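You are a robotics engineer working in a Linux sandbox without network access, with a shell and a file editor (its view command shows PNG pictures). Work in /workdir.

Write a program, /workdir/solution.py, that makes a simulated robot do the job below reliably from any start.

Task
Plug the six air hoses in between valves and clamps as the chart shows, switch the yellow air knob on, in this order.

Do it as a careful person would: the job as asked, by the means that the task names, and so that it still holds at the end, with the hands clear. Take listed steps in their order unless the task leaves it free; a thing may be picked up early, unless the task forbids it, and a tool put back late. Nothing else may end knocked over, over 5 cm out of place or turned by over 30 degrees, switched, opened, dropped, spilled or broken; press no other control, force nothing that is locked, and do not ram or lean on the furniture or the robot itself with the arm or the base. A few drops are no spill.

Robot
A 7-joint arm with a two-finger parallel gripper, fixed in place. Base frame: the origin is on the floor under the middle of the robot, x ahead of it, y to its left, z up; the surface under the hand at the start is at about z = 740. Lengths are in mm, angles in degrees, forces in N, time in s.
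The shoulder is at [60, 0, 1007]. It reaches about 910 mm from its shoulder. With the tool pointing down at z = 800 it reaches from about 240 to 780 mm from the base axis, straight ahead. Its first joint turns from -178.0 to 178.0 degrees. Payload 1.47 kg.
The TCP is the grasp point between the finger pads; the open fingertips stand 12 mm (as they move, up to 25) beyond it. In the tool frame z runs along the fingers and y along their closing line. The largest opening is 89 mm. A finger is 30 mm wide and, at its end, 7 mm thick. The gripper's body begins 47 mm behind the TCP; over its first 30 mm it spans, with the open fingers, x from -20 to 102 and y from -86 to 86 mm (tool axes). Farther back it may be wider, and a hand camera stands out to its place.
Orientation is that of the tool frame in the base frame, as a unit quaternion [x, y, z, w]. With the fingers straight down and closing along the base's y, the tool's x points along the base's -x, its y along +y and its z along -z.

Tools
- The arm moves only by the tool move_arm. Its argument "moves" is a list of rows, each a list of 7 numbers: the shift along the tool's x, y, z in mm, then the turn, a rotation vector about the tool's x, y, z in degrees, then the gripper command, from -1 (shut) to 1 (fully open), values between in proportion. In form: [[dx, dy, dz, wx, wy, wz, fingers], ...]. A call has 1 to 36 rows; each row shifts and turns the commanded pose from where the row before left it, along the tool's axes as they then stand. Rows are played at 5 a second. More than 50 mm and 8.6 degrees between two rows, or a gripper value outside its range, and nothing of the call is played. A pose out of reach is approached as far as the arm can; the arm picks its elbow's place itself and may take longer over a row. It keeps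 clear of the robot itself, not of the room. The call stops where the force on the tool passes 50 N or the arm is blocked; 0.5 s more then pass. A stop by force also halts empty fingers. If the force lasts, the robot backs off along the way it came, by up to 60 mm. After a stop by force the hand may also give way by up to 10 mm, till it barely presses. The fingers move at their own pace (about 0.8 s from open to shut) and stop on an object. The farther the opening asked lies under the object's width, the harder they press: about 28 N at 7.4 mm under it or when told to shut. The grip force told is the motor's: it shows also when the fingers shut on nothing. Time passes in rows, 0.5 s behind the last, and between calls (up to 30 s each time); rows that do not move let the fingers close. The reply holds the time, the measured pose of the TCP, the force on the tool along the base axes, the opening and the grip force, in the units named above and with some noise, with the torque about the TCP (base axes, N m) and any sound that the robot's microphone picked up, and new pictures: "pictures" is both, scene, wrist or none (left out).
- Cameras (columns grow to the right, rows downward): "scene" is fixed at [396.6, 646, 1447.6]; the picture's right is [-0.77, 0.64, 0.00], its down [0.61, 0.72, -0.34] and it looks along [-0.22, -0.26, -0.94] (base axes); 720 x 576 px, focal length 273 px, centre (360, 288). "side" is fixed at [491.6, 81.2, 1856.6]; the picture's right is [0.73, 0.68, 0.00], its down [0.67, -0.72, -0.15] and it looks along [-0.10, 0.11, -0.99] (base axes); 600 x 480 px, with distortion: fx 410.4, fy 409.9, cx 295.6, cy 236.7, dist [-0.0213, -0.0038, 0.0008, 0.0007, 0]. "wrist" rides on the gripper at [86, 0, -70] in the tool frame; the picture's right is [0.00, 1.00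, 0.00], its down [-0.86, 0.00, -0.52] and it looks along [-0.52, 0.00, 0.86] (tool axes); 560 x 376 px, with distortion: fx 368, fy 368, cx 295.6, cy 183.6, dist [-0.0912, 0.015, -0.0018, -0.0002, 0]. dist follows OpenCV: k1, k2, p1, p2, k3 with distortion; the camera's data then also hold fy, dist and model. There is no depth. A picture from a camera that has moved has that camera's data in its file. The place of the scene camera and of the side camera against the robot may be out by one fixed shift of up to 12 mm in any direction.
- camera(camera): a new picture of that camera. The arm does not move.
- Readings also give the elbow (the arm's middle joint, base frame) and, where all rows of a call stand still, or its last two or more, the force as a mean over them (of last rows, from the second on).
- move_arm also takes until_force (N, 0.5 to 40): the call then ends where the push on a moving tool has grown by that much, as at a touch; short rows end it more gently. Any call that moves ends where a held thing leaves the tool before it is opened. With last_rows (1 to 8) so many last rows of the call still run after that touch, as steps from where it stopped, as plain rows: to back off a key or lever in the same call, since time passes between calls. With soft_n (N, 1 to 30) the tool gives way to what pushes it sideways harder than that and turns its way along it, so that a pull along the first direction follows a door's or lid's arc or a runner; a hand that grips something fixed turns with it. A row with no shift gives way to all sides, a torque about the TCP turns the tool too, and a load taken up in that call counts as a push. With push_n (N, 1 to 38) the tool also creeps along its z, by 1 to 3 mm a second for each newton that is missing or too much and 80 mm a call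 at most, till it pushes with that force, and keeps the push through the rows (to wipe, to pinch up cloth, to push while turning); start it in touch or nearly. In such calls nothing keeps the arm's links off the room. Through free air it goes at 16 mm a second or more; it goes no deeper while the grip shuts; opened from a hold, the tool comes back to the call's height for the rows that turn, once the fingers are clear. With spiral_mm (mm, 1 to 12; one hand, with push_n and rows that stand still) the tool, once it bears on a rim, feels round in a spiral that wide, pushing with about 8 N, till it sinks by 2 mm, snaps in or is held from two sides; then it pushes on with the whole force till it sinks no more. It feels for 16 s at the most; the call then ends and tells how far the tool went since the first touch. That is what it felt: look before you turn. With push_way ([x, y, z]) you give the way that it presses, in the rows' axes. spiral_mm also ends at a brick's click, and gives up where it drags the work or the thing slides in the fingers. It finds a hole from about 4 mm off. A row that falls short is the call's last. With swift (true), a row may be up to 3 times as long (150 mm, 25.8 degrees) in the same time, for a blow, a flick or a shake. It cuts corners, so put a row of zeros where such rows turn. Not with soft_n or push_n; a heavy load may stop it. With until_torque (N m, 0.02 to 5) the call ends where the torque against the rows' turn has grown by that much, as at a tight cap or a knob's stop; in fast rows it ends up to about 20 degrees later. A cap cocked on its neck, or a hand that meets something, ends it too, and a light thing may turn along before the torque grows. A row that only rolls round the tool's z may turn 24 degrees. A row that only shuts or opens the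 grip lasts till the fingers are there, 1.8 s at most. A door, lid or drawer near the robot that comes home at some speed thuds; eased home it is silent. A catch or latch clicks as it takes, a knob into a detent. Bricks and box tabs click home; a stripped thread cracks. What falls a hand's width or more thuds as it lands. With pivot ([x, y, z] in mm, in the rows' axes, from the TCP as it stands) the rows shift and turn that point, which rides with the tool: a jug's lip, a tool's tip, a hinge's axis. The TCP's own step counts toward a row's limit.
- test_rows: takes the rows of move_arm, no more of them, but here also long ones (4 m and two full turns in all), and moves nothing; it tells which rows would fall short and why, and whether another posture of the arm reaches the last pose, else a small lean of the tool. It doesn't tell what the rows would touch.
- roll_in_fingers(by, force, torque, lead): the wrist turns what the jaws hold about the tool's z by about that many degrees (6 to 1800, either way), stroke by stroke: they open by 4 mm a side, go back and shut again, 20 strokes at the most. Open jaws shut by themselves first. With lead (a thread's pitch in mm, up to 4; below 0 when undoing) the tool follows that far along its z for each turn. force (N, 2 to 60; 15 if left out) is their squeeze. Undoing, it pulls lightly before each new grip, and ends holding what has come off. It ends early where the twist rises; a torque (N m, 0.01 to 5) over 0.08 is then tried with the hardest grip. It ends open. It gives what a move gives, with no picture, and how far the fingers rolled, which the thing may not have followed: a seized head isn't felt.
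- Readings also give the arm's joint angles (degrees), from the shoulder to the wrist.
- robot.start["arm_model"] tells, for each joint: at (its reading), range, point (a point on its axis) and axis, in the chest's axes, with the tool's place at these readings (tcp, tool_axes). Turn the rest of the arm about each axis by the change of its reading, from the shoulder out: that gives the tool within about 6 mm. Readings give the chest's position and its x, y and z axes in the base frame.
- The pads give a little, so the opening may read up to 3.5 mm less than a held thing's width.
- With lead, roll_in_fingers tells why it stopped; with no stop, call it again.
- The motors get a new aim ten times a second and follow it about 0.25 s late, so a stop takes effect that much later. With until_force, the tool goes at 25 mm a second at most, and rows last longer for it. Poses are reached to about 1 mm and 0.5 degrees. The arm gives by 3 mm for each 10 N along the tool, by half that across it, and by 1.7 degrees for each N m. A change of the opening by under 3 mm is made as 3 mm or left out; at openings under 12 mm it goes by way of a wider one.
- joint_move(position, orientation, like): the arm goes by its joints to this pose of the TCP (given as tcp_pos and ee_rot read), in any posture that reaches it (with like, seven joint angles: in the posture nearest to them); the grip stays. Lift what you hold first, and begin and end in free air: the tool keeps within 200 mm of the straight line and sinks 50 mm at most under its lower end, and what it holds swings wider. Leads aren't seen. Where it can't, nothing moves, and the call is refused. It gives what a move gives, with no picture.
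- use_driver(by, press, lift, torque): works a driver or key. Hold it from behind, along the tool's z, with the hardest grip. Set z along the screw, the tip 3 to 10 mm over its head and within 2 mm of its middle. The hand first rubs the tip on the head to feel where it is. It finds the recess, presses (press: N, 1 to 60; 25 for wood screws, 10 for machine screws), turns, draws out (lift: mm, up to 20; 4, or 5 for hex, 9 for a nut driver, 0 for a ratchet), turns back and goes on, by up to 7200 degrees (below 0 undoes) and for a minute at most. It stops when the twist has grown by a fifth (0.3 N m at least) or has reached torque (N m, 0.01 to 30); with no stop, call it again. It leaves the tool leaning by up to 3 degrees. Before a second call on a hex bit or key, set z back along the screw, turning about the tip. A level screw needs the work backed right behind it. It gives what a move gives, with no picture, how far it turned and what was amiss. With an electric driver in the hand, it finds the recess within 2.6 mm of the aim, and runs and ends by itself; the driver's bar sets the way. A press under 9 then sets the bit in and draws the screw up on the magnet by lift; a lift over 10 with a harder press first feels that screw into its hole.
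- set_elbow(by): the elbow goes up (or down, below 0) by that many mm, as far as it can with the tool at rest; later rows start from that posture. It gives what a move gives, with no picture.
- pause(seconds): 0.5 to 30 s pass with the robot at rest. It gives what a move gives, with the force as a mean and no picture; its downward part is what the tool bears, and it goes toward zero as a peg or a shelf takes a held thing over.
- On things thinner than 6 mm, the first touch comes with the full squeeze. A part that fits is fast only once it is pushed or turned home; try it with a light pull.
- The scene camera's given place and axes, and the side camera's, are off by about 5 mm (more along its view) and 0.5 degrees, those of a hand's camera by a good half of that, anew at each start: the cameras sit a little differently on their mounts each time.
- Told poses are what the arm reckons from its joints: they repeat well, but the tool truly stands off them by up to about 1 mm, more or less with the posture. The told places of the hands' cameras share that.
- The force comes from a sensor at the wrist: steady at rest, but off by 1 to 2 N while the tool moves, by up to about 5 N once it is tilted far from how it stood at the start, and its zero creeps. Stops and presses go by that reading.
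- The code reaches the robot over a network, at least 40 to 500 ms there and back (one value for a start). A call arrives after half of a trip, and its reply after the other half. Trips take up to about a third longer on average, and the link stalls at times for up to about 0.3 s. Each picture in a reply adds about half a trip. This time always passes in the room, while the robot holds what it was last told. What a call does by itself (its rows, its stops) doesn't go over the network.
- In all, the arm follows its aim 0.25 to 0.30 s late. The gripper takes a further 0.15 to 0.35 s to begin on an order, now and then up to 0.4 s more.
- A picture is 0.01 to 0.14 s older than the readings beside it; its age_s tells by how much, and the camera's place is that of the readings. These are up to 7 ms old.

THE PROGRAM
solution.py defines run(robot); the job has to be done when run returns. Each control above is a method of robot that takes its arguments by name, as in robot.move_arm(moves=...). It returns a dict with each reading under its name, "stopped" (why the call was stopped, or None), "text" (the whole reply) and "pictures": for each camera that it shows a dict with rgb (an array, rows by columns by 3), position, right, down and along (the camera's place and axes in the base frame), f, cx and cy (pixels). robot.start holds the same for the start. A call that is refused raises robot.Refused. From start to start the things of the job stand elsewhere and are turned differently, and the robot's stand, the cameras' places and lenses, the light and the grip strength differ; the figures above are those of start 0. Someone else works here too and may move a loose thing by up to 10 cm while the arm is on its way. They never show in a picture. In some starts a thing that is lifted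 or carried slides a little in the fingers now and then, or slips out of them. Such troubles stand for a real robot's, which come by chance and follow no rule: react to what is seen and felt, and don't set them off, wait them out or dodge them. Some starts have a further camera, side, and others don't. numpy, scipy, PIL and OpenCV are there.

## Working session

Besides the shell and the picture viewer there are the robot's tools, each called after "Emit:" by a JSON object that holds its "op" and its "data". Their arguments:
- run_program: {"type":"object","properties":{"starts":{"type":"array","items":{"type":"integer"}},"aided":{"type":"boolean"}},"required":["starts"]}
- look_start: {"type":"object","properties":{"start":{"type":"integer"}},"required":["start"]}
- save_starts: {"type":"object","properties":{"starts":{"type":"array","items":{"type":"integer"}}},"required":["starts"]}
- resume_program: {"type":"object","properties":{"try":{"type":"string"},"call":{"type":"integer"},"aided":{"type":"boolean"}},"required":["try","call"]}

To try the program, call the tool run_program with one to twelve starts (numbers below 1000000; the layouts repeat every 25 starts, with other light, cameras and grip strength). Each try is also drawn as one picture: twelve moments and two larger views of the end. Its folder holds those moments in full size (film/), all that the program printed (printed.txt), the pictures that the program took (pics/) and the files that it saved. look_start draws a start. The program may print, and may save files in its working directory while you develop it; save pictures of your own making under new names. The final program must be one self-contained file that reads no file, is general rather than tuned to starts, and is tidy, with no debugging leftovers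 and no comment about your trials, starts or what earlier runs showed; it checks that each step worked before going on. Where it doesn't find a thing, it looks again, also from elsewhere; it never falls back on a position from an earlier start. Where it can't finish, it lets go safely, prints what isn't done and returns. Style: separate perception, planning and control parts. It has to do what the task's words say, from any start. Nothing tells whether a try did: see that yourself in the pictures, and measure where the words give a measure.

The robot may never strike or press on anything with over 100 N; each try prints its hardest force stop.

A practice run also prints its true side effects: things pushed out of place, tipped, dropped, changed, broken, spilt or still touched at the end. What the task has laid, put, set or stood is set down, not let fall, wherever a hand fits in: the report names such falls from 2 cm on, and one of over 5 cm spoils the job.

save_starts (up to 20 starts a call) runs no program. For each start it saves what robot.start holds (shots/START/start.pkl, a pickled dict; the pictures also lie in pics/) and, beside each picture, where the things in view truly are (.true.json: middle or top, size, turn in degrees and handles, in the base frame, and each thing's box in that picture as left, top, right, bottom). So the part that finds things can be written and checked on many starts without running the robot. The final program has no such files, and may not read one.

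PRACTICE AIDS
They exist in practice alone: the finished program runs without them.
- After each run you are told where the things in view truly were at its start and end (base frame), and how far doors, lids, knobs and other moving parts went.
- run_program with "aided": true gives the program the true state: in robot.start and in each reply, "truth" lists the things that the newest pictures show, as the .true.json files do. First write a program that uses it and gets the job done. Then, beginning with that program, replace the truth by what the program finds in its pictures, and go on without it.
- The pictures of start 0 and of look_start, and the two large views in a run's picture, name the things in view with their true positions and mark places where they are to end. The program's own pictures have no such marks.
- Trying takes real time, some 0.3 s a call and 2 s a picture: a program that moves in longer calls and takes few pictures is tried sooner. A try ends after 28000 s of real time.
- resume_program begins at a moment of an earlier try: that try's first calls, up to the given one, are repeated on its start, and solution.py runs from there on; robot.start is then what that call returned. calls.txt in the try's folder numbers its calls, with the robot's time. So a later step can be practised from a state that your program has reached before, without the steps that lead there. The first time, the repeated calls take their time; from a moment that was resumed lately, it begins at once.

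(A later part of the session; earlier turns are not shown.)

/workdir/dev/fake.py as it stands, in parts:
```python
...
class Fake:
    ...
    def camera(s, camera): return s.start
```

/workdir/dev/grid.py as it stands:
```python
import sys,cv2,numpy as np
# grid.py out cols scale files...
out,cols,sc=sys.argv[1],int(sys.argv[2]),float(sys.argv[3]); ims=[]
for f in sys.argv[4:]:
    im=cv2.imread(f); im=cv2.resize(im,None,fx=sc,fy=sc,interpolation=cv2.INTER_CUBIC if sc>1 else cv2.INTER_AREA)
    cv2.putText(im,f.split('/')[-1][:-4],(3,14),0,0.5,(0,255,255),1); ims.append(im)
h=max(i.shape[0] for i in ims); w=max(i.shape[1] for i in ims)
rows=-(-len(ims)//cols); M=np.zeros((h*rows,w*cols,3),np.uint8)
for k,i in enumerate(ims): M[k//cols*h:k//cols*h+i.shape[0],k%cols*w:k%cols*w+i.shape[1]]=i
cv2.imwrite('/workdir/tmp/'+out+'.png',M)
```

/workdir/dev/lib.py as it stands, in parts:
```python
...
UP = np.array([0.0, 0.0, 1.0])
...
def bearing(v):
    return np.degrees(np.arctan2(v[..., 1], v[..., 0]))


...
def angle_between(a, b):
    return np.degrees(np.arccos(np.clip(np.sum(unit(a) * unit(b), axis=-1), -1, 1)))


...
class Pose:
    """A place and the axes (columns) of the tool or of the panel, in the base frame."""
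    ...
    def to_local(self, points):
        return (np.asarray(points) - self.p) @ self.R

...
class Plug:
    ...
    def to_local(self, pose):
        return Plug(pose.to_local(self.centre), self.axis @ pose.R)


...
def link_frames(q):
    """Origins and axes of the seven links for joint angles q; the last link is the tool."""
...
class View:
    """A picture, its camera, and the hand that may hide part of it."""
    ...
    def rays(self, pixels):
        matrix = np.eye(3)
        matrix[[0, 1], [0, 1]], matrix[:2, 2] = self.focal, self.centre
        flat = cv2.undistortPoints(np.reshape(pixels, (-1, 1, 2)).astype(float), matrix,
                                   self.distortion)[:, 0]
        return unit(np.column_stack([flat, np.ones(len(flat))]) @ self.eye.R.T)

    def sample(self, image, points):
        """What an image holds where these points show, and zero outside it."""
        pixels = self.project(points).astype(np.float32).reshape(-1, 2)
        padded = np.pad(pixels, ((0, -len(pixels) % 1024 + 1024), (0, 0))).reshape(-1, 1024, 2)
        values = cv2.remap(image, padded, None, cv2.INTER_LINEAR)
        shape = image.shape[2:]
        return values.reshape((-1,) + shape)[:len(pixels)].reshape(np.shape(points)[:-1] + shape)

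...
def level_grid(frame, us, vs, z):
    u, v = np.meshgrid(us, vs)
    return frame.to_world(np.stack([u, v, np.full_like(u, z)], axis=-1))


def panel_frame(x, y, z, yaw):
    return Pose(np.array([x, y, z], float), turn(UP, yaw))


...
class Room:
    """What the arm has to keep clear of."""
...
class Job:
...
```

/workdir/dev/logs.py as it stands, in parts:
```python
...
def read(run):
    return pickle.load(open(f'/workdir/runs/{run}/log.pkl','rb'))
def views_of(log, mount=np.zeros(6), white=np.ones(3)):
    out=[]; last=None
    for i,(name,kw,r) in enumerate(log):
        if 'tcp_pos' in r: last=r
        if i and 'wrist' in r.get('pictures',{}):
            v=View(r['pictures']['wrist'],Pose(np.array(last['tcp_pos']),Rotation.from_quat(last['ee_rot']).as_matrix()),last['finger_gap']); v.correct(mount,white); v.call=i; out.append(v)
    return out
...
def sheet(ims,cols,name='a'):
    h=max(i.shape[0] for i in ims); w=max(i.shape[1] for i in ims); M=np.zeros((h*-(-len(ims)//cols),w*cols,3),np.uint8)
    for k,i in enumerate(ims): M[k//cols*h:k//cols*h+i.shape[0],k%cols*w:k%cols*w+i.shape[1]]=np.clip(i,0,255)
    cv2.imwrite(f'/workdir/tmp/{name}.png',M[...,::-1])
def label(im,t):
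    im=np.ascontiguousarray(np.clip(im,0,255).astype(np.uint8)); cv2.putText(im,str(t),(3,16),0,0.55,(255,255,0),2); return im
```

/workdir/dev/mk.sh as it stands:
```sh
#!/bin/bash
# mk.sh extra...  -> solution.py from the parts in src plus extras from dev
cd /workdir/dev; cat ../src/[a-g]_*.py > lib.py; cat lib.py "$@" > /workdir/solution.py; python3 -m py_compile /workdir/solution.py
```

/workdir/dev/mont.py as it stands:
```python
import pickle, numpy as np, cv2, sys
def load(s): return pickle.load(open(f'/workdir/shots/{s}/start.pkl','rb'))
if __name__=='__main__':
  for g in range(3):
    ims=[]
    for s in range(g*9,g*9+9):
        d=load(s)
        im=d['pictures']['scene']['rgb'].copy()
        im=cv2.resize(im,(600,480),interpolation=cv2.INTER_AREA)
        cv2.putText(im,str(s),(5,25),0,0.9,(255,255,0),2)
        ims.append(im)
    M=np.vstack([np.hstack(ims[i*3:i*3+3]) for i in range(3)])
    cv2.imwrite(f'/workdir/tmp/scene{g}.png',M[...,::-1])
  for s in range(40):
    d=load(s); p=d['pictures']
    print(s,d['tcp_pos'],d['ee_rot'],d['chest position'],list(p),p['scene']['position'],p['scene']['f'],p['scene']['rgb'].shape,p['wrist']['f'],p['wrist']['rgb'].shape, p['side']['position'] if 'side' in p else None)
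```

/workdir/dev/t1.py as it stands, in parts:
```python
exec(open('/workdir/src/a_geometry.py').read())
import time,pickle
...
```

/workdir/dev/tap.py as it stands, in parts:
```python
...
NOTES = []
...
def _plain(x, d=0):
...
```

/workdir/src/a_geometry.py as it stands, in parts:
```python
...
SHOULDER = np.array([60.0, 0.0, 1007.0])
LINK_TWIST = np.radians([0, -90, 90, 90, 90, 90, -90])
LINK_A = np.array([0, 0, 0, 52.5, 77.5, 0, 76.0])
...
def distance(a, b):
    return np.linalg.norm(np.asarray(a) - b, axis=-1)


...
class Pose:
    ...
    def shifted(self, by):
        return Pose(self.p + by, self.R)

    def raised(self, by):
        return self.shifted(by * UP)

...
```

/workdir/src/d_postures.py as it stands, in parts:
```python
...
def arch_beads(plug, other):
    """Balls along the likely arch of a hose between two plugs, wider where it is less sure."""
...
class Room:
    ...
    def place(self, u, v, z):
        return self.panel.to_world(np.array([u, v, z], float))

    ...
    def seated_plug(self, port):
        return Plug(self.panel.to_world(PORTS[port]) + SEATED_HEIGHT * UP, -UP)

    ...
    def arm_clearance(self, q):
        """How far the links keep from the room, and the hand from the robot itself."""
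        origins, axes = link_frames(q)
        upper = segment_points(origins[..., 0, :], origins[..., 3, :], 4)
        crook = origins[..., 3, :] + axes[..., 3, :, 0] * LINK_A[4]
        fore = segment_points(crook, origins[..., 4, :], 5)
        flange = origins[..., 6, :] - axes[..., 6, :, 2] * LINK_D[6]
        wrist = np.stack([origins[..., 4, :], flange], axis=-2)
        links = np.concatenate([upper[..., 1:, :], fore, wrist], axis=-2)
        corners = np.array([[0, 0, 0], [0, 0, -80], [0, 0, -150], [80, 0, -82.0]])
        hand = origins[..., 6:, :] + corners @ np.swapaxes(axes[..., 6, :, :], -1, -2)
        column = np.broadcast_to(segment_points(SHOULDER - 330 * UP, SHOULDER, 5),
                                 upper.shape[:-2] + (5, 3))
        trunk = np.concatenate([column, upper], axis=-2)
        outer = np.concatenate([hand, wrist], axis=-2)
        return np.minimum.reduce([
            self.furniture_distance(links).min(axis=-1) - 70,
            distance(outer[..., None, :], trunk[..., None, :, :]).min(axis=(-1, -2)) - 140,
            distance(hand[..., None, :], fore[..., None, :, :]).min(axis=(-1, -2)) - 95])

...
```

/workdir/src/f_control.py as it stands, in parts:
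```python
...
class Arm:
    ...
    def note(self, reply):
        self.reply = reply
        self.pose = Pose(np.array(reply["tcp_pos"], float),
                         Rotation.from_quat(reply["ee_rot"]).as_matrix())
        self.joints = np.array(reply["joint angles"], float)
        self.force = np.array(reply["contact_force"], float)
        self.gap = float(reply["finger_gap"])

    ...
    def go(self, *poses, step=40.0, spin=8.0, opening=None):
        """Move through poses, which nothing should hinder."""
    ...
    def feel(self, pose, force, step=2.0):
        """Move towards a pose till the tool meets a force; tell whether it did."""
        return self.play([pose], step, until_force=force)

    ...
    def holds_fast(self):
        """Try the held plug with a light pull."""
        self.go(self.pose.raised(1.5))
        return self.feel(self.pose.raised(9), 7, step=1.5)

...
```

```bash
cd /workdir/dev; cat >> logs.py <<'E'
np.set_printoptions(suppress=True, precision=1, linewidth=200)
def thaw(x):
    if isinstance(x,tuple) and len(x)==2 and isinstance(x[0],str) and isinstance(x[1],dict) and x[0] in globals(): return globals()[x[0]](**{k:thaw(v) for k,v in x[1].items()})
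    if isinstance(x,tuple) and len(x)==6 and isinstance(x[0],str) and x[0]=='room':
        r=Room(thaw(x[1]),x[5]); r.seated,r.arches,r.loose_end=x[2:5]; return r
    if isinstance(x,(list,tuple)): return type(x)(thaw(v) for v in x)
    if isinstance(x,dict): return {k:thaw(v) for k,v in x.items()}
    return x
class Run:
    def __init__(s,run):
        s.name=run; s.log,notes=read(run); s.notes=[(n,a,thaw(args),thaw(r),b) for n,a,args,r,b in notes]
        fp=[n for n in s.notes if n[0]=='fit_panel']; s.P,s.mount=fp[-1][3]; s.white=[n for n in s.notes if n[0]=='plate_white'][-1][3]
        s.views={v.call:v for v in views_of(s.log,s.mount,s.white)}
    def pose(s,i):
        while 'tcp_pos' not in s.log[i][2]: i-=1
        r=s.log[i][2]; return Pose(np.array(r['tcp_pos']),Rotation.from_quat(r['ee_rot']).as_matrix())
    def of(s,name): return [n for n in s.notes if n[0]==name]
    def truth(s,i,zmin=752): return [(t['name'][0],s.P.to_local(np.array(t['centre'])).round(),t['tilt']) for t in s.log[i][2].get('truth',[]) if 'plug' in t['name'] and t['centre'][2]>zmin]
    def dump(s,a=1,b=None,q=False):
        for i in range(a,min(b or len(s.log),len(s.log))):
            n,kw,r=s.log[i]
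            if 'refused' in r: print(i,n,'REFUSED',np.round(kw.get('like',0))); continue
            if n=='camera': print(i,'camera',*['%s%s%s'%t for t in s.truth(i)]); continue
            p=s.pose(i); z=p.R[:,2]@s.P.R
            print(i,n[:4],len(kw.get('moves',[])),kw.get('until_force',''),'t',r['time_s'],s.P.to_local(p.p),'psi %.0f tilt %.0f cam %.0f'%(bearing(z),angle_between(z,-UP),bearing(p.R[:,0]@s.P.R)),'F',np.array(r['contact_force'])@s.P.R,'gap',r['finger_gap'],r.get('heard',''),(r['stopped'] or '')[:60],np.round(r['joint angles']).astype(int) if q else '')
    def pics(s,calls,cols=3,scale=1,name='a'):
        sheet([label(cv2.resize(s.views[c].rgb,None,fx=scale,fy=scale),c) for c in calls],cols,name)
E
python3 - <<'E'
from logs import *
r=Run('011_start0'); r.dump(7,q=True); print(list(r.views)); r.pics(list(r.views)[3:])
for n in r.of('fit_held_plug'): print(n[2][2],n[3])
r=Run('011_start1'); r.dump(5,q=True)
r=Run('011_start17'); r.dump(5,16,q=True)
E
```

```text
7 join 0  t 13.6 [  -6.9  129.6 1083.9] psi 0 tilt 76 cam 1 F [ 0.6 -0.4  0.5] gap 88.7   [ 51 -10   0 155   8 -42  -5]
8 camera
9 join 0  t 19.8 [  -0.   237.7 1103.7] psi 90 tilt 31 cam 90 F [0.  0.1 0.3] gap 88.7   [ 36   9  12  89  30  82 -92]
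10 camera
11 join 0  t 26.2 [-102.7  362.   842.9] psi -65 tilt 54 cam -65 F [ 0.1 -0.7 -0.1] gap 88.7   [105  32 -11 105 -43  77 138]
12 move 1  t 28.0 [-103.5  362.4  812.2] psi -65 tilt 54 cam -65 F [ 0.1 -0.7  0. ] gap 27.9   [107  35 -12 106 -43  73 140]
13 camera
14 move 2  t 29.8 [-85.9 324.4 782.3] psi -65 tilt 54 cam -65 F [-0.  -0.6 -0.2] gap 27.9   [104  37 -14 109 -46  67 141]
15 move 9 3 t 32.6 [-85.9 324.6 767.2] psi -64 tilt 54 cam -65 F [ 0.1 -0.5  0.4] gap 27.9  stopped in row 9: the force on the tool changed by as much a [103  39 -14 109 -46  65 143]
16 move 1  t 33.7 [-85.6 325.1 768.4] psi -65 tilt 54 cam -65 F [ 0.1 -0.4  0. ] gap 27.9   [103  39 -14 109 -46  66 142]
17 move 1  t 35.1 [-85.6 325.1 768.6] psi -65 tilt 54 cam -65 F [ 0.1 -0.3  0.1] gap 14.4   [103  39 -14 108 -46  66 142]
18 move 16  t 39.2 [ -90.6  359.8 1097.8] psi -65 tilt 54 cam -65 F [ 0.1 -0.3 -0.2] gap 14.4   [106  17 -11  87 -45 102 116]
19 joint_move REFUSED [ 91.  36. -23.  38. -23. 123. -75.]
20 join 0  t 42.3 [ -53.8  318.6 1145.2] psi -81 tilt 45 cam 9 F [-0.5 -0.6 -0.4] gap 14.4   [ 98  26 -15  62 -35 113  21]
21 join 0  t 45.2 [ -40.   289.9 1182.7] psi -90 tilt 36 cam 90 F [ 0.1 -0.1 -1.1] gap 14.4   [ 89  35 -18  38 -26 123 -74]
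22 join 0  t 47.3 [ -41.7   68.3 1183.1] psi -90 tilt 36 cam 90 F [-0.3 -0.3 -0.7] gap 14.4   [ 78   6 -21  82 -34  99 -82]
23 move 18  t 51.8 [-32.3  68.5 873.1] psi -90 tilt 36 cam 90 F [-0.2 -0.1 -0.7] gap 14.4   [ 76  17 -23 118 -35  58 -60]
24 camera b[  8.  23. 772.]24 b[-32.  49. 850.]4
25 move 3  t 53.7 [-32.1  68.8 841.7] psi -89 tilt 36 cam 90 F [-0.1 -0.2 -0.6] gap 14.4   [ 75  20 -23 119 -36  53 -57]
26 move 7 9 t 55.7 [-31.7  68.9 836.8] psi -89 tilt 36 cam 90 F [-0.1 -0.6  0.3] gap 14.4  stopped in row 6: the force on the tool changed by as much a [ 75  21 -22 119 -36  53 -57]
27 move 1  t 56.7 [-31.9  69.  843.5] psi -89 tilt 36 cam 90 F [ 0.1 -0.3 -0.4] gap 14.4   [ 75  20 -22 119 -36  54 -58]
28 move 1  t 57.8 [-31.4  66.7 841.8] psi -89 tilt 36 cam 89 F [ 0.2 -0.4 -0.4] gap 14.4   [ 75  20 -23 119 -36  53 -57]
29 move 7 9 t 60.0 [-31.4  66.1 829.7] psi -89 tilt 36 cam 91 F [-0.9 -0.8  3.1] gap 14.4   [ 74  22 -22 119 -36  52 -57]
30 move 15 27 t 63.2 [-30.9  67.2 826.5] psi -89 tilt 37 cam 90 F [-0.4 -0.6 -0.8] gap 14.4  stopped in row 12: the force on the tool changed by as much  [ 74  22 -22 119 -37  51 -56]
31 move 1  t 64.2 [-31.1  66.7 827.4] psi -89 tilt 36 cam 91 F [ 0.   1.3 -3.8] gap 14.4   [ 74  22 -22 119 -36  51 -57]
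32 move 6 7 t 66.2 [-31.4  66.6 838. ] psi -89 tilt 36 cam 90 F [-0.1 -0.5 -0.5] gap 14.4   [ 74  21 -22 119 -36  53 -57]
[2, 4, 6, 8, 10, 13, 24]
Plug(centre=array([-2.4,  0. , 31.7]), axis=array([ 0.6, -0. ,  0.8])) (Plug(centre=array([-3.7, -0.7, 30.7]), axis=array([ 0.6, -0. ,  0.8])), 0.9046578303614292)
5 join 0  t 9.4 [ 10.7 -28.5 938.5] psi -91 tilt 6 cam -90 F [-0.2  0.1 -0.2] gap 88.8   [ 32   5  11 116  -8  59  93]
6 camera
7 joint_move REFUSED [-19. -61.  58. 156. -43. -41.  82.]
8 join 0  t 11.9 [  54.9    5.9 1158.5] psi -20 tilt 62 cam -82 F [ 0.1 -1.   2.7] gap 88.8   [  6 -28  36 136 -24   8  86]
9 joint_move REFUSED [-19. -61.  58. 156. -43. -41.  82.]
10 joint_move REFUSED [ -7. -44.  47. 146. -34. -16.  84.]
11 join 0  t 13.6 [  43.8   41.3 1179.1] psi -16 tilt 72 cam -79 F [ 0.3 -0.7  3.2] gap 88.8   [  0 -36  41 141 -30  -4  86]
12 joint_move REFUSED [ -7. -44.  47. 146. -34. -16.  84.]
5 join 0  t 10.8 [ 10.6 -31.9 938.4] psi -89 tilt 6 cam -90 F [-0.   0.2 -0.2] gap 88.9   [-114  -40   81  123   38   66   39]
6 camera
7 join 0  t 14.5 [   4.7  130.7 1097.8] psi -0 tilt 24 cam 180 F [ 0.2  0.  -0.2] gap 88.9   [-86 -64  46 128  60  88 132]
8 camera
9 join 0  t 21.9 [   0.2  237.6 1104.1] psi 90 tilt 31 cam 90 F [ 0.  -0.1  0.2] gap 88.9   [-85  64 121 114 -30  83 -48]
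10 camera
11 join 0  t 27.3 [-113.1  281.5  842.9] psi -95 tilt 54 cam -95 F [ 0.6  0.6 -0.7] gap 88.9   [-66 -47 108 128   4  76 125]
12 move 1  t 29.2 [-113.1  282.1  812.8] psi -95 tilt 54 cam -95 F [ 0.5  0.6 -0.8] gap 27.5   [-69 -50 112 128   7  72 125]
13 camera
14 move 2  t 31.1 [-116.9  239.6  782.4] psi -96 tilt 54 cam -96 F [ 0.5  0.6 -0.8] gap 27.5   [-72 -51 115 134   8  64 125]
15 move 10 3 t 34.0 [-116.5  239.7  767. ] psi -96 tilt 54 cam -96 F [ 0.2  1.1 -0.4] gap 27.5  stopped in row 10: the force on the tool changed by as much  [-74 -52 117 134  10  63 125]
```

View /workdir/tmp/a.png

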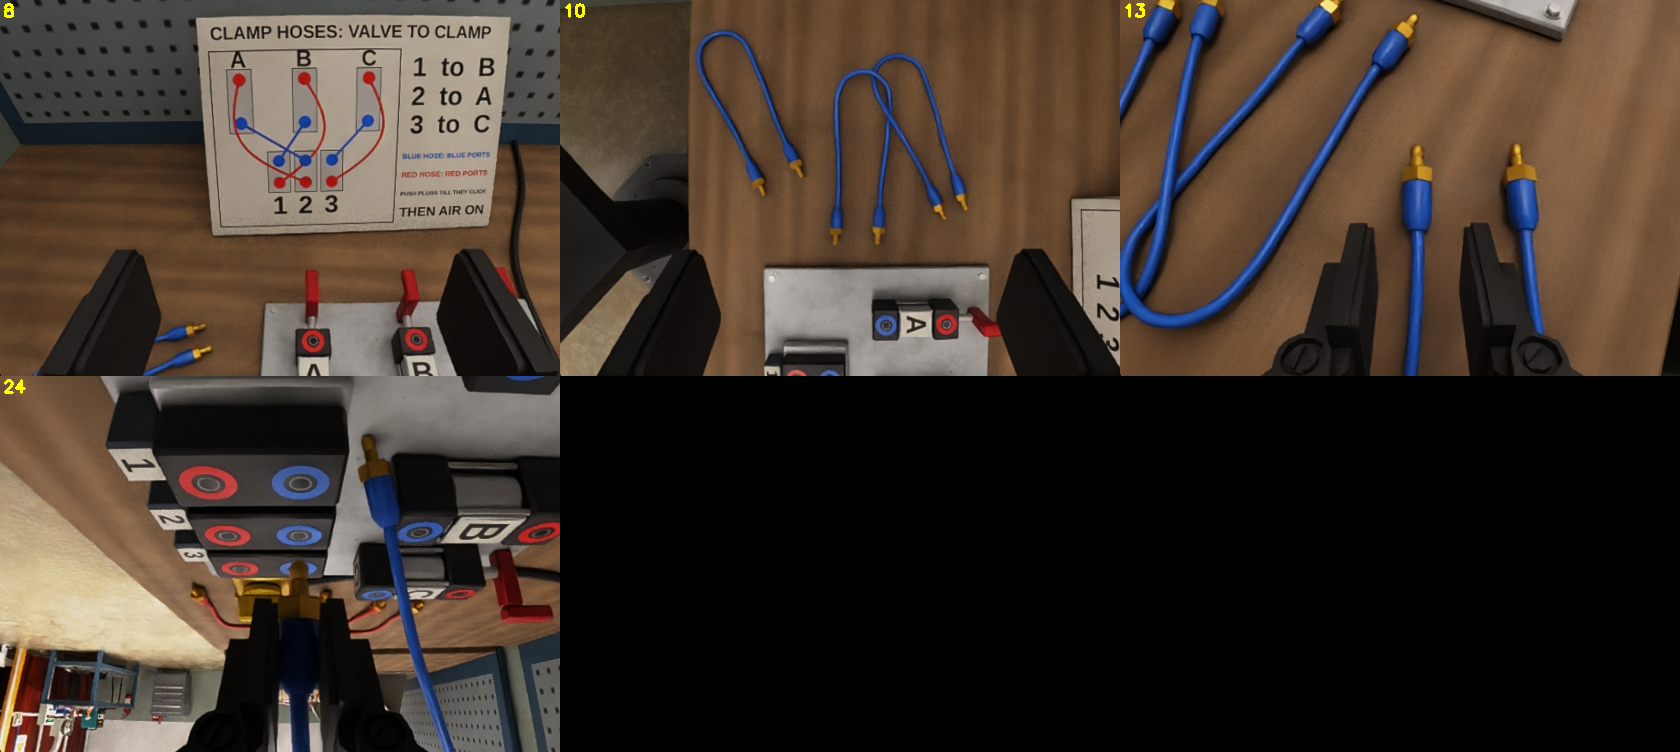

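```bash
cd /workdir/dev; python3 grid.py b 2 1 ../runs/011_start1/pics/000_scene.png ../runs/011_start1/film/11_*.png ../runs/011_start1/pics/000_side.png; python3 - <<'E'
from logs import *
ims=[]
for n in ('011_start15','011_start17'):
    r=Run(n); c=list(r.views); k=r.of('seat_plug')[0][1]; r.dump(k-3); ims+=[label(r.views[i].rgb,i) for i in c if i>=k]
    for n in r.of('find_loose_plugs'): print(n[1],[(r.P.to_local(p.centre),p.axis) for p in n[3]])
    for n in r.of('fit_held_plug'): print(n[2][2],n[3])
sheet(ims,3)
E
```

```text
34 join 0  t 68.2 [ -39.9  290.  1182.7] psi 90 tilt 36 cam -90 F [ 0.  -0.6 -0.2] gap 14.4   
35 join 0  t 70.3 [ -42.    29.6 1183.2] psi 90 tilt 36 cam -90 F [-0.1 -0.4 -0.1] gap 14.4   
36 move 18  t 75.3 [-31.8  27.9 873.7] psi 90 tilt 36 cam -90 F [-0.1 -0.5  0.1] gap 14.4   
37 camera b[-32.  47. 851.]2 b[ 28.  67. 772.]15
38 move 3  t 76.7 [-32.6  27.4 840.8] psi 89 tilt 35 cam -90 F [ 0.  -0.6 -0.2] gap 14.4   
39 move 7 9 t 78.8 [-32.3  29.8 831.2] psi 90 tilt 36 cam -90 F [-2.8  1.   6.9] gap 14.4   
40 move 15 27 t 82.7 [-31.9  29.5 819.8] psi 90 tilt 36 cam -90 F [-1.   0.7  1.6] gap 14.4 snap stopped in row 15: the force on the tool changed by as much  
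41 move 1  t 83.5 [-31.8  29.6 819.9] psi 90 tilt 36 cam -90 F [ 2.5  1.6 -1.9] gap 14.4   
42 move 6 7 t 85.0 [-32.2  29.7 820.2] psi 90 tilt 35 cam -90 F [0.1 0.2 0.8] gap 14.4  stopped in row 4: the force on the tool changed by as much a 
43 move 1  t 86.2 [-32.4  28.2 820.1] psi 90 tilt 35 cam -90 F [ 0.  -0.4  0.1] gap 28.1   
44 move 10  t 88.8 [ -32.7  -12.  1037.5] psi 90 tilt 35 cam -90 F [-0.1 -0.4  0.1] gap 28.1   
Plug(centre=array([-2.3,  0. , 30.2]), axis=array([0.6, 0. , 0.8])) (Plug(centre=array([-3.4, -0.8, 29.4]), axis=array([0.6, 0. , 0.8])), 0.8949520583806004)
21 join 0  t 46.6 [ -40.2  290.1 1182.7] psi -90 tilt 36 cam 90 F [ 0.2  0.5 -1.1] gap 14.3   
22 join 0  t 49.1 [ -41.7   69.5 1183.2] psi -90 tilt 36 cam 90 F [ 0.2  0.7 -1.2] gap 14.3   
23 move 18  t 53.6 [-32.3  67.2 873.4] psi -90 tilt 36 cam 90 F [ 0.4  0.5 -1.1] gap 14.3   
24 camera b[  1. -10. 772.]16 b[-31.  48. 850.]1
25 move 3  t 56.5 [-31.6  67.1 841.7] psi -90 tilt 36 cam 90 F [ 0.3  0.3 -0.9] gap 14.3   
26 move 8 9 t 58.8 [-32.4  67.9 834.2] psi -89 tilt 36 cam 90 F [ 0.1 -0.4 -0.5] gap 14.3  stopped in row 7: the force on the tool changed by as much a 
27 move 1  t 59.9 [-32.1  68.9 840.8] psi -89 tilt 36 cam 90 F [-0.3  0.5 -1.2] gap 14.3   
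28 move 1  t 61.0 [-32.5  65.7 841.9] psi -90 tilt 35 cam 90 F [-0.   0.2 -1.1] gap 14.3   
29 move 8 9 t 63.4 [-32.4  66.  828.7] psi -90 tilt 35 cam 90 F [-1.  -1.8  1.9] gap 14.3   
30 move 15 27 t 67.0 [-32.3  67.3 819.9] psi -90 tilt 36 cam 90 F [-1.1 -0.6  1.1] gap 14.3 snap stopped in row 14: the force on the tool changed by as much  
31 move 1  t 68.1 [-32.5  66.8 820.2] psi -89 tilt 35 cam 90 F [ 1.5  1.6 -3.2] gap 14.3   
32 move 6 7 t 69.9 [-32.   66.5 822.8] psi -90 tilt 35 cam 90 F [-0.3  1.   1.7] gap 14.3  stopped in row 4: the force on the tool changed by as much a 
33 move 1  t 71.7 [-32.3  66.5 821.5] psi -89 tilt 35 cam 90 F [-0.2  0.2 -0.4] gap 27.9   
34 move 10  t 74.6 [ -33.2  107.1 1038.2] psi -89 tilt 35 cam 90 F [ 0.3  0.2 -0.8] gap 27.9   
Plug(centre=array([-2.7, -0. , 30.9]), axis=array([ 0.6, -0. ,  0.8])) (Plug(centre=array([-3.9,  0.1, 30.1]), axis=array([ 0.6, -0. ,  0.8])), 0.8851415246422194)
```

View /workdir/tmp/a.png

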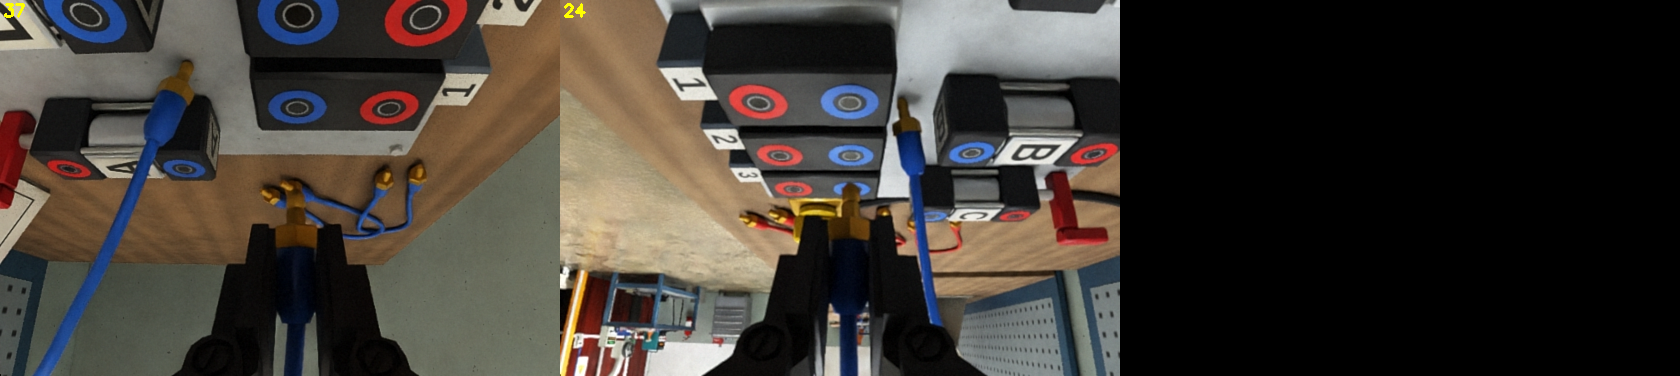

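View /workdir/tmp/b.png

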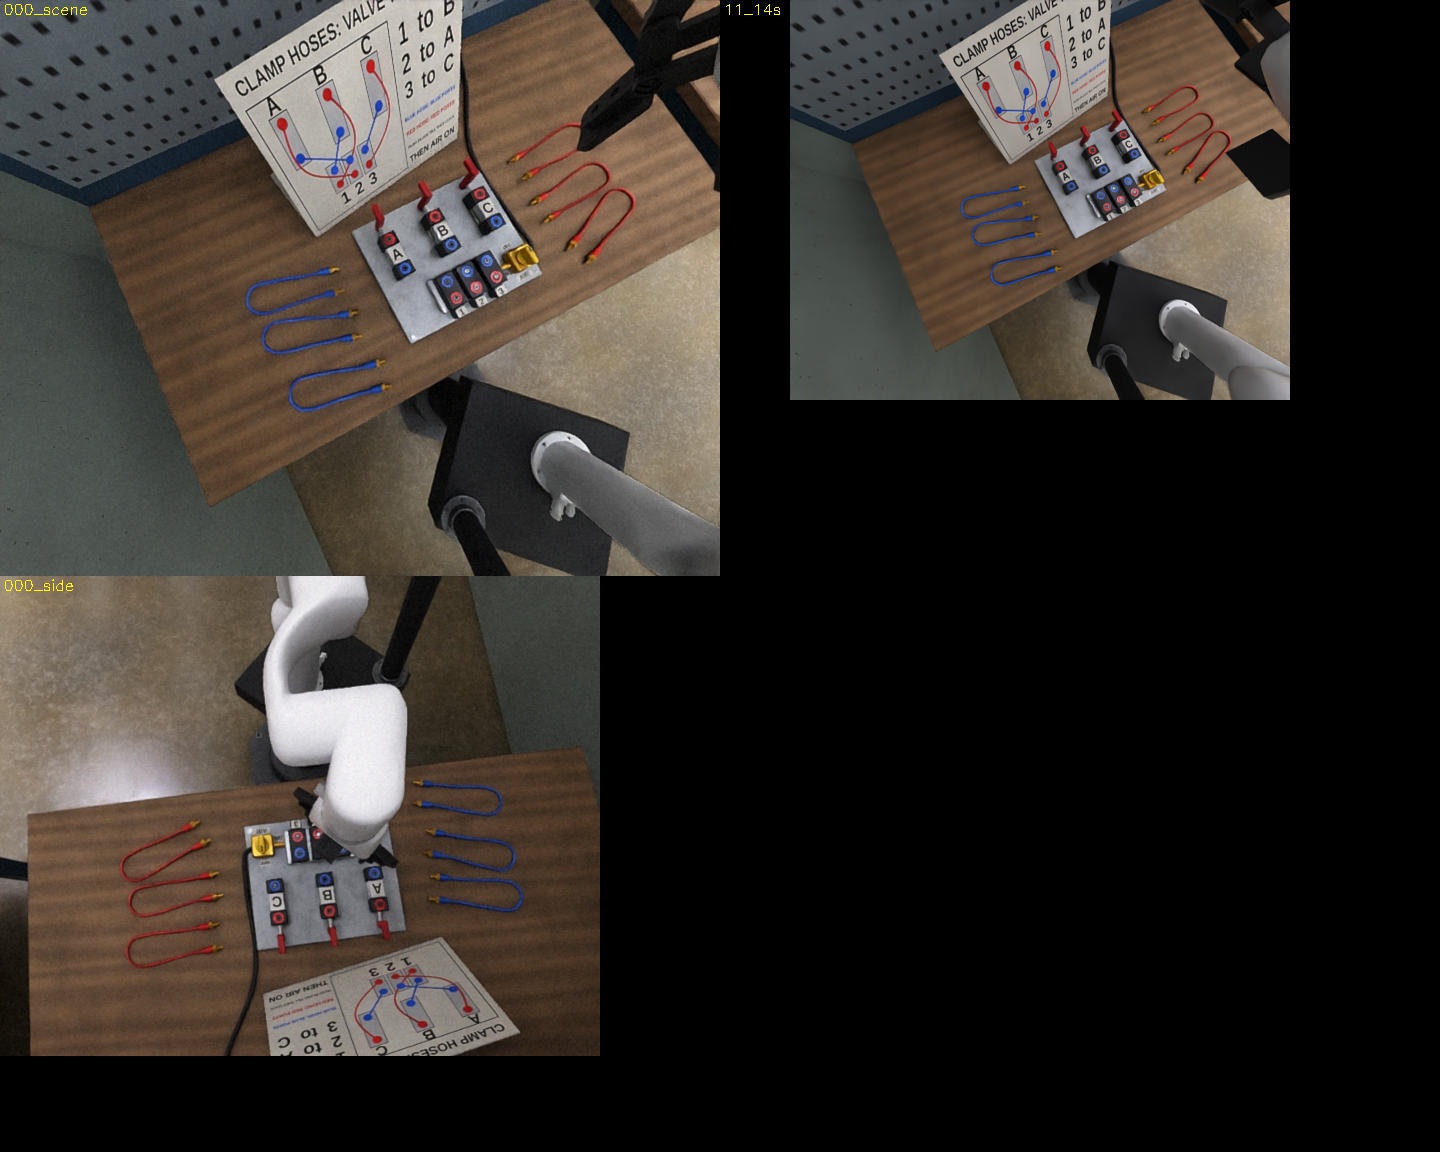

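```bash
cd /workdir/dev; python3 - <<'E'
from logs import *
from mont import load
ims=[]
for s in range(0,40):
    try: st=load(s)
    except Exception as e: continue
    t=np.arange(-450,450,4.); g=level_grid(panel_frame(0,0,0,0),t,-t,0)
    best=None
    for k in ('side','scene'):
        if k in st['pictures']:
            v=View(st['pictures'][k]); im=v.sample(v.rgb,g+UP*740)
            if best is None or (im.sum(-1)>0).mean()>(best.sum(-1)>0).mean()+0.1: best=im
    ims.append(label(best,s))
sheet(ims,8)
st=load(1)
def ray(k,px): v=View(st['pictures'][k]); return v.eye.p,v.rays(np.array([px],float))[0]
def tri(rs):
    A=sum(np.eye(3)-np.outer(d,d) for o,d in rs); b=sum((np.eye(3)-np.outer(d,d))@o for o,d in rs); return np.linalg.solve(A,b)
print(tri([ray('scene',(463,513)),ray('side',(390,100))]))
r=Run('011_start1')
for i in (7,8,9,10,11,12):
    n,kw,rr=r.log[i]; print(i,link_frames(np.array(kw['like']))[0][[3,4,6]].round().tolist(),'refused' in rr)
E
```

```text
[-98.7 174.  734.7]
7 [[-155.0, 120.0, 1175.0], [186.0, 193.0, 1132.0], [305.0, 417.0, 1083.0]] True
8 [[-42.0, 18.0, 1286.0], [240.0, 220.0, 1227.0], [436.0, 372.0, 1157.0]] False
9 [[-155.0, 120.0, 1175.0], [186.0, 193.0, 1132.0], [305.0, 417.0, 1083.0]] True
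10 [[-114.0, 59.0, 1241.0], [198.0, 211.0, 1190.0], [365.0, 407.0, 1173.0]] True
11 [[-82.0, 36.0, 1266.0], [215.0, 216.0, 1212.0], [403.0, 390.0, 1179.0]] False
12 [[-114.0, 59.0, 1241.0], [198.0, 211.0, 1190.0], [365.0, 407.0, 1173.0]] True
```

View /workdir/tmp/a.png

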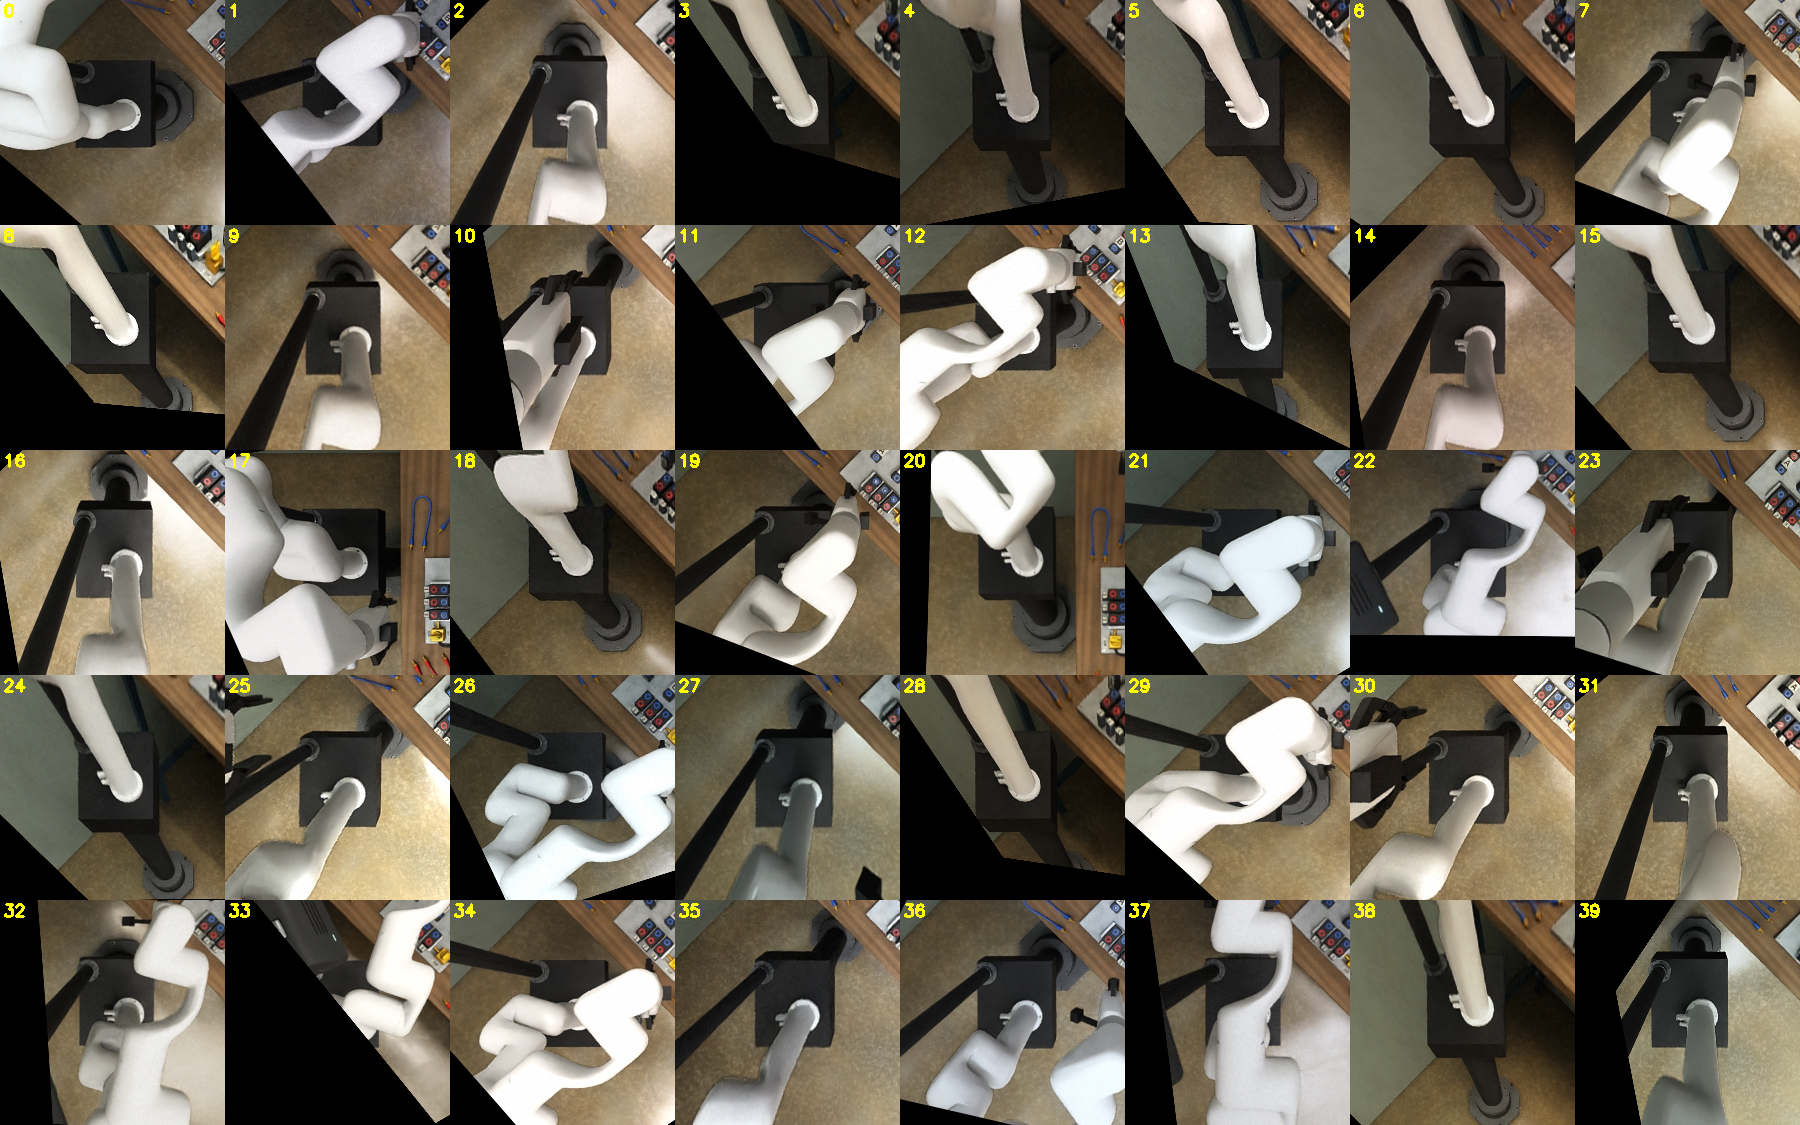

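```bash
cd /workdir/src; python3 - <<'E'
s=open('a_geometry.py').read()
s=s.replace('''LINK_TWIST =''','''MAST = np.array([-99.0, 174.0])
LINK_TWIST =''',1)
open('a_geometry.py','w').write(s)
s=open('d_postures.py').read()
s=s.replace('''            distance(outer[''','''            distance(np.concatenate([links, hand], axis=-2)[..., :2], MAST).min(axis=-1) - 140,
            distance(outer[''',1)
open('d_postures.py','w').write(s)
E
cd ../dev; cat > resume.py <<'E'
# resume.py run call  -> ctx.py with make_job(robot) holding the state of that moment
import sys
from logs import *
r=Run(sys.argv[1]); call=int(sys.argv[2])
rooms=[(n[1],a) for n in r.notes for a in n[2] if isinstance(a,Room)]
before=[x for x in rooms if x[0]<=call+1]; room=max(before or rooms[:1],key=lambda x:x[0])[1]
seated=set(room.seated)
for n in r.of('seat_plug'):
    if n[4]<=call+1 and n[3] is None: seated.add(n[2][2])
L=lambda x: 'None' if x is None else 'np.array(%s)'%np.round(x,5).tolist()
open('ctx.py','w').write(f'''
def make_job(robot):
    robot.start.setdefault('pictures', {{}})
    job = Job(robot); job.overviews = {{}}
    room = job.room = Room(Pose({L(r.P.p)}, Rotation.from_matrix({L(r.P.R)}).as_matrix()), {L(room.cameras)})
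    job.arm.mount, job.arm.white = {L(r.mount)}, {L(r.white)}
    job.arm.opening = 0.0 if job.arm.gap < 17 else job.arm.gap
    room.seated = {seated!r}; room.loose_end = {L(room.loose_end)}
    for a, b in {list(room.arches)!r}: room.arches[a, b] = arch_beads(room.seated_plug(a), room.seated_plug(b))
    NOTES.append(('fit_panel', 0, (), _plain((room.panel, job.arm.mount)), 0)); NOTES.append(('plate_white', 0, (), job.arm.white, 0))
    return job
''')
print('seated',seated)
E
cat > x2.py <<'E'
def run(robot):
    job = make_job(robot); arm = job.arm; room = job.room
    base = Pose(room.place(-31.8, 68.0, 821.8), arm.pose.R)
    for du, dv in [(0,4),(0,2.5),(0,1),(0,-.5),(0,-2),(0,-3.5),(0,-5),(-3,-1.5),(-1.5,-1.5),(1.5,-1.5),(3,-1.5)]:
        aim = base.shifted(room.panel.R @ [du, dv, 0])
        arm.go(aim.raised(20)); arm.go(aim.raised(17)); 
        arm.feel(aim.raised(7), 7, step=1)
        print(du, dv, room.panel.to_local(arm.pose.p).round(1), (arm.force @ room.panel.R).round(1), bool(arm.reply['stopped']))
        arm.go(arm.pose.raised(12))
    robot.camera(camera='wrist')
    aim = base.shifted(room.panel.R @ [0, 2.5, 0]); arm.go(aim.raised(17))
    r = robot.move_arm(moves=[[0,0,0,0,0,0,-1]]*3, push_n=26, spiral_mm=5, push_way=(-UP @ arm.pose.R).tolist(), pictures='wrist'); arm.note(r)
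    print(r['text'][:900])
    print(room.panel.to_local(arm.pose.p).round(1), arm.holds_fast())
    robot.camera(camera='wrist')
E
./mk.sh; python3 resume.py 011_start0 24; ./mk.sh ctx.py x2.py tap.py
```

```text
seated set()
```

Emit:
{"op": "resume_program", "data": {"try": "011_start0", "call": 24, "aided": true}}

```text
start 0: the program ran to its end; ended at 138 s after 50 calls; force stops 0; side effects: hs blue1 b is still touched; picture: runs/012_start0/film.png
truly, at the start (base frame, mm): blue air hose middle [123.0, 468.0, 744.0]; blue hose plug middle [221.0, 406.0, 748.0], turned -54.0 degrees; blue hose plug middle [238.0, 455.0, 748.0], turned 25.0 degrees; blue air hose middle [276.0, 537.0, 746.0]; blue hose plug middle [333.0, 434.0, 748.0], turned -115.0 degrees; blue hose plug middle [369.0, 471.0, 748.0], turned -138.0 degrees; blue air hose middle [303.0, 601.0, 746.0]; blue hose plug middle [402.0, 543.0, 749.0], turned -145.0 degrees; blue hose plug middle [413.0, 572.0, 748.0], turned -88.0 degrees; red air hose middle [672.0, -39.0, 744.0]; red hose plug middle [573.0, 20.0, 748.0], turned 2.0 degrees; red hose plug middle [609.0, 58.0, 748.0], turned -84.0 degrees; red air hose middle [767.0, 29.0, 744.0]; red hose plug middle [662.0, 74.0, 748.0], turned 17.0 degrees; red hose plug middle [690.0, 117.0, 748.0], turned -65.0 degrees; red air hose middle [851.0, 70.0, 744.0]
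truly, at the end (base frame, mm): blue air hose middle [516.0, 259.0, 888.0]; blue hose plug middle [511.0, 296.0, 772.0], turned -63.0 degrees; blue hose plug middle [439.0, 307.0, 817.0], turned -48.0 degrees; blue air hose middle [276.0, 537.0, 746.0]; blue hose plug middle [333.0, 434.0, 748.0], turned -115.0 degrees; blue hose plug middle [369.0, 471.0, 748.0], turned -138.0 degrees; blue air hose middle [303.0, 601.0, 746.0]; blue hose plug middle [402.0, 543.0, 749.0], turned -145.0 degrees; blue hose plug middle [413.0, 572.0, 748.0], turned -88.0 degrees; red air hose middle [672.0, -39.0, 744.0]; red hose plug middle [573.0, 20.0, 748.0], turned 2.0 degrees; red hose plug middle [609.0, 58.0, 748.0], turned -84.0 degrees; red air hose middle [767.0, 29.0, 744.0]; red hose plug middle [662.0, 74.0, 748.0], turned 17.0 degrees; red hose plug middle [690.0, 117.0, 748.0], turned -65.0 degrees; red air hose middle [851.0, 70.0, 744.0]
0 4 [-32.6  72.6 837. ] [-0.1 -0.4  0.5] True
0 2.5 [-31.8  70.2 837.1] [-0.1 -0.6 -0.5] True
0 1 [-31.3  68.  836.5] [-0.1 -0.8  0.4] True
0 -0.5 [-31.9  67.  835.2] [ 0.1 -0.7 -0.2] True
0 -2 [-31.2  65.7 833.1] [-0.6 -0.8  1.9] True
0 -3.5 [-31.7  65.3 833.3] [ 0.4 -0.6  0.4] True
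0 -5 [-31.8  63.7 833.5] [ 0.8 -0.4  0.7] True
-3 -1.5 [-34.1  66.6 836.6] [ 0.2 -0.5  0.6] True
-1.5 -1.5 [-33.3  67.5 836.4] [ 0.4 -0.1  0.8] True
1.5 -1.5 [-31.1  66.  835.2] [-0.2 -0.8  0.2] True
3 -1.5 [-28.6  66.4 836.7] [-0.4 -0.1  0.3] True
time_s: 134.4
tcp_pos: [431.7, 316.6, 833.3]
ee_rot: [0.359, 0.878, -0.114, 0.296]
contact_force: [4.3, -2.4, 9.0]
mean force: [0.2, -0.56, 7.21]
moment: [-0.12, -0.32, 0.04]
finger_gap: 14.4
grasp_force: 28.4
joint angles: [71.1, 20.1, -18.1, 120.2, -39.4, 53.1, -53.9]
elbow: [122.9, 134.8, 1265.2]
joints allow a turn about the tool's z of: [290.0, -120.0]
the tool went since the first touch: [-2.7, -5.7, -2.8]
chest position: [-0.1, -0.1, 1006.9]
chest axes: [[1.0, 0.0, 0.0], [0.0, 1.0, 0.0001], [0.0, -0.0001, 1.0]]
[-37.1  68.9 833.8] False
real 154 cpu 1 robot 138 calls 51
```

```bash
cd /workdir/dev; python3 - <<'E'
from logs import *
r=Run('012_start0'); r.dump(42); r0=Run('011_start0'); r1=Run('011_start15'); r2=Run('011_start17')
vs=[r0.views[24],r1.views[37],r2.views[24]]+[r.views[c] for c in r.views]
sheet([cv2.resize(v.rgb[130:376,215:375],None,fx=2.5,fy=2.5,interpolation=cv2.INTER_CUBIC) for v in vs[:3]]+[cv2.resize(v.rgb[130:376,215:375],None,fx=2.5,fy=2.5,interpolation=cv2.INTER_CUBIC) for v in vs[3:]],3)
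for rr,c in [(r0,24),(r1,37),(r2,24)]+[(r,c) for c in r.views]:
    for t in rr.log[c][2]['truth']:
        if 'plug' in t['name'] and t['centre'][2]>790: print(c,rr.pose(c).to_local(np.array(t['centre'])),t['tilt'],t['yaw'],t['size'],t['foot_top_z'], rr.P.to_local(np.array(t['centre'])))
print([ (t['name'],t['centre']) for t in r0.log[0][2]['truth'] if 'hose' not in t['name']])
E
```

```text
42 move 1  t 112.3 [-28.7  66.  838.7] psi -89 tilt 36 cam 90 F [-0.1 -0.2 -1. ] gap 14.4   
43 move 10 7 t 114.4 [-28.6  66.4 836.7] psi -89 tilt 36 cam 90 F [-0.4 -0.1  0.3] gap 14.4  stopped in row 7: the force on the tool changed by as much a 
44 move 1  t 115.4 [-29.2  66.1 848.6] psi -89 tilt 36 cam 90 F [ 0.3 -0.3 -0.5] gap 14.4   
45 camera b[  8.   2. 773.]17 b[-28.  48. 826.]7
46 move 1  t 117.0 [-31.2  70.8 838.5] psi -89 tilt 36 cam 90 F [-0.1 -0.1 -0.6] gap 14.4   
47 move 3  t 134.4 [-37.1  68.9 833.8] psi -88 tilt 37 cam 90 F [ 1.3 -4.7  9. ] gap 14.4   
48 move 1  t 135.7 [-37.9  70.8 833.7] psi -89 tilt 37 cam 90 F [ 0.2 -2.8  5.8] gap 14.4   
49 move 6 7 t 137.7 [-39.5  72.9 839.1] psi -89 tilt 36 cam 91 F [-0.  -0.3 -0.6] gap 14.4   
50 camera b[  4.  -2. 773.]21 b[-39.  57. 818.]21
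24 [-1.7 -0.1 30.4] 4 -47.0 [17.0, 15.0, 46.0] [825.0, 873.0] [-32.4  49.2 849.5]
37 [-2.2  0.3 29.4] 2 135.0 [17.0, 15.0, 46.0] [828.0, 874.0] [-32.2  46.9 851.2]
24 [-2.3  0.9 30.1] 1 -92.0 [17.0, 15.0, 46.0] [827.0, 874.0] [-31.3  47.6 850.4]
45 [-1.3  0.7 29.5] 7 -48.0 [17.0, 15.0, 46.0] [801.0, 849.0] [-28.2  47.7 825.5]
47 [ 1.   0.  27.1] 21 -48.0 [17.0, 15.0, 46.0] [787.0, 836.0] [-36.6  53.4 811.5]
50 [-0.   0.4 26.8] 21 -48.0 [17.0, 15.0, 46.0] [792.0, 841.0] [-38.8  57.  817.5]
[]
```

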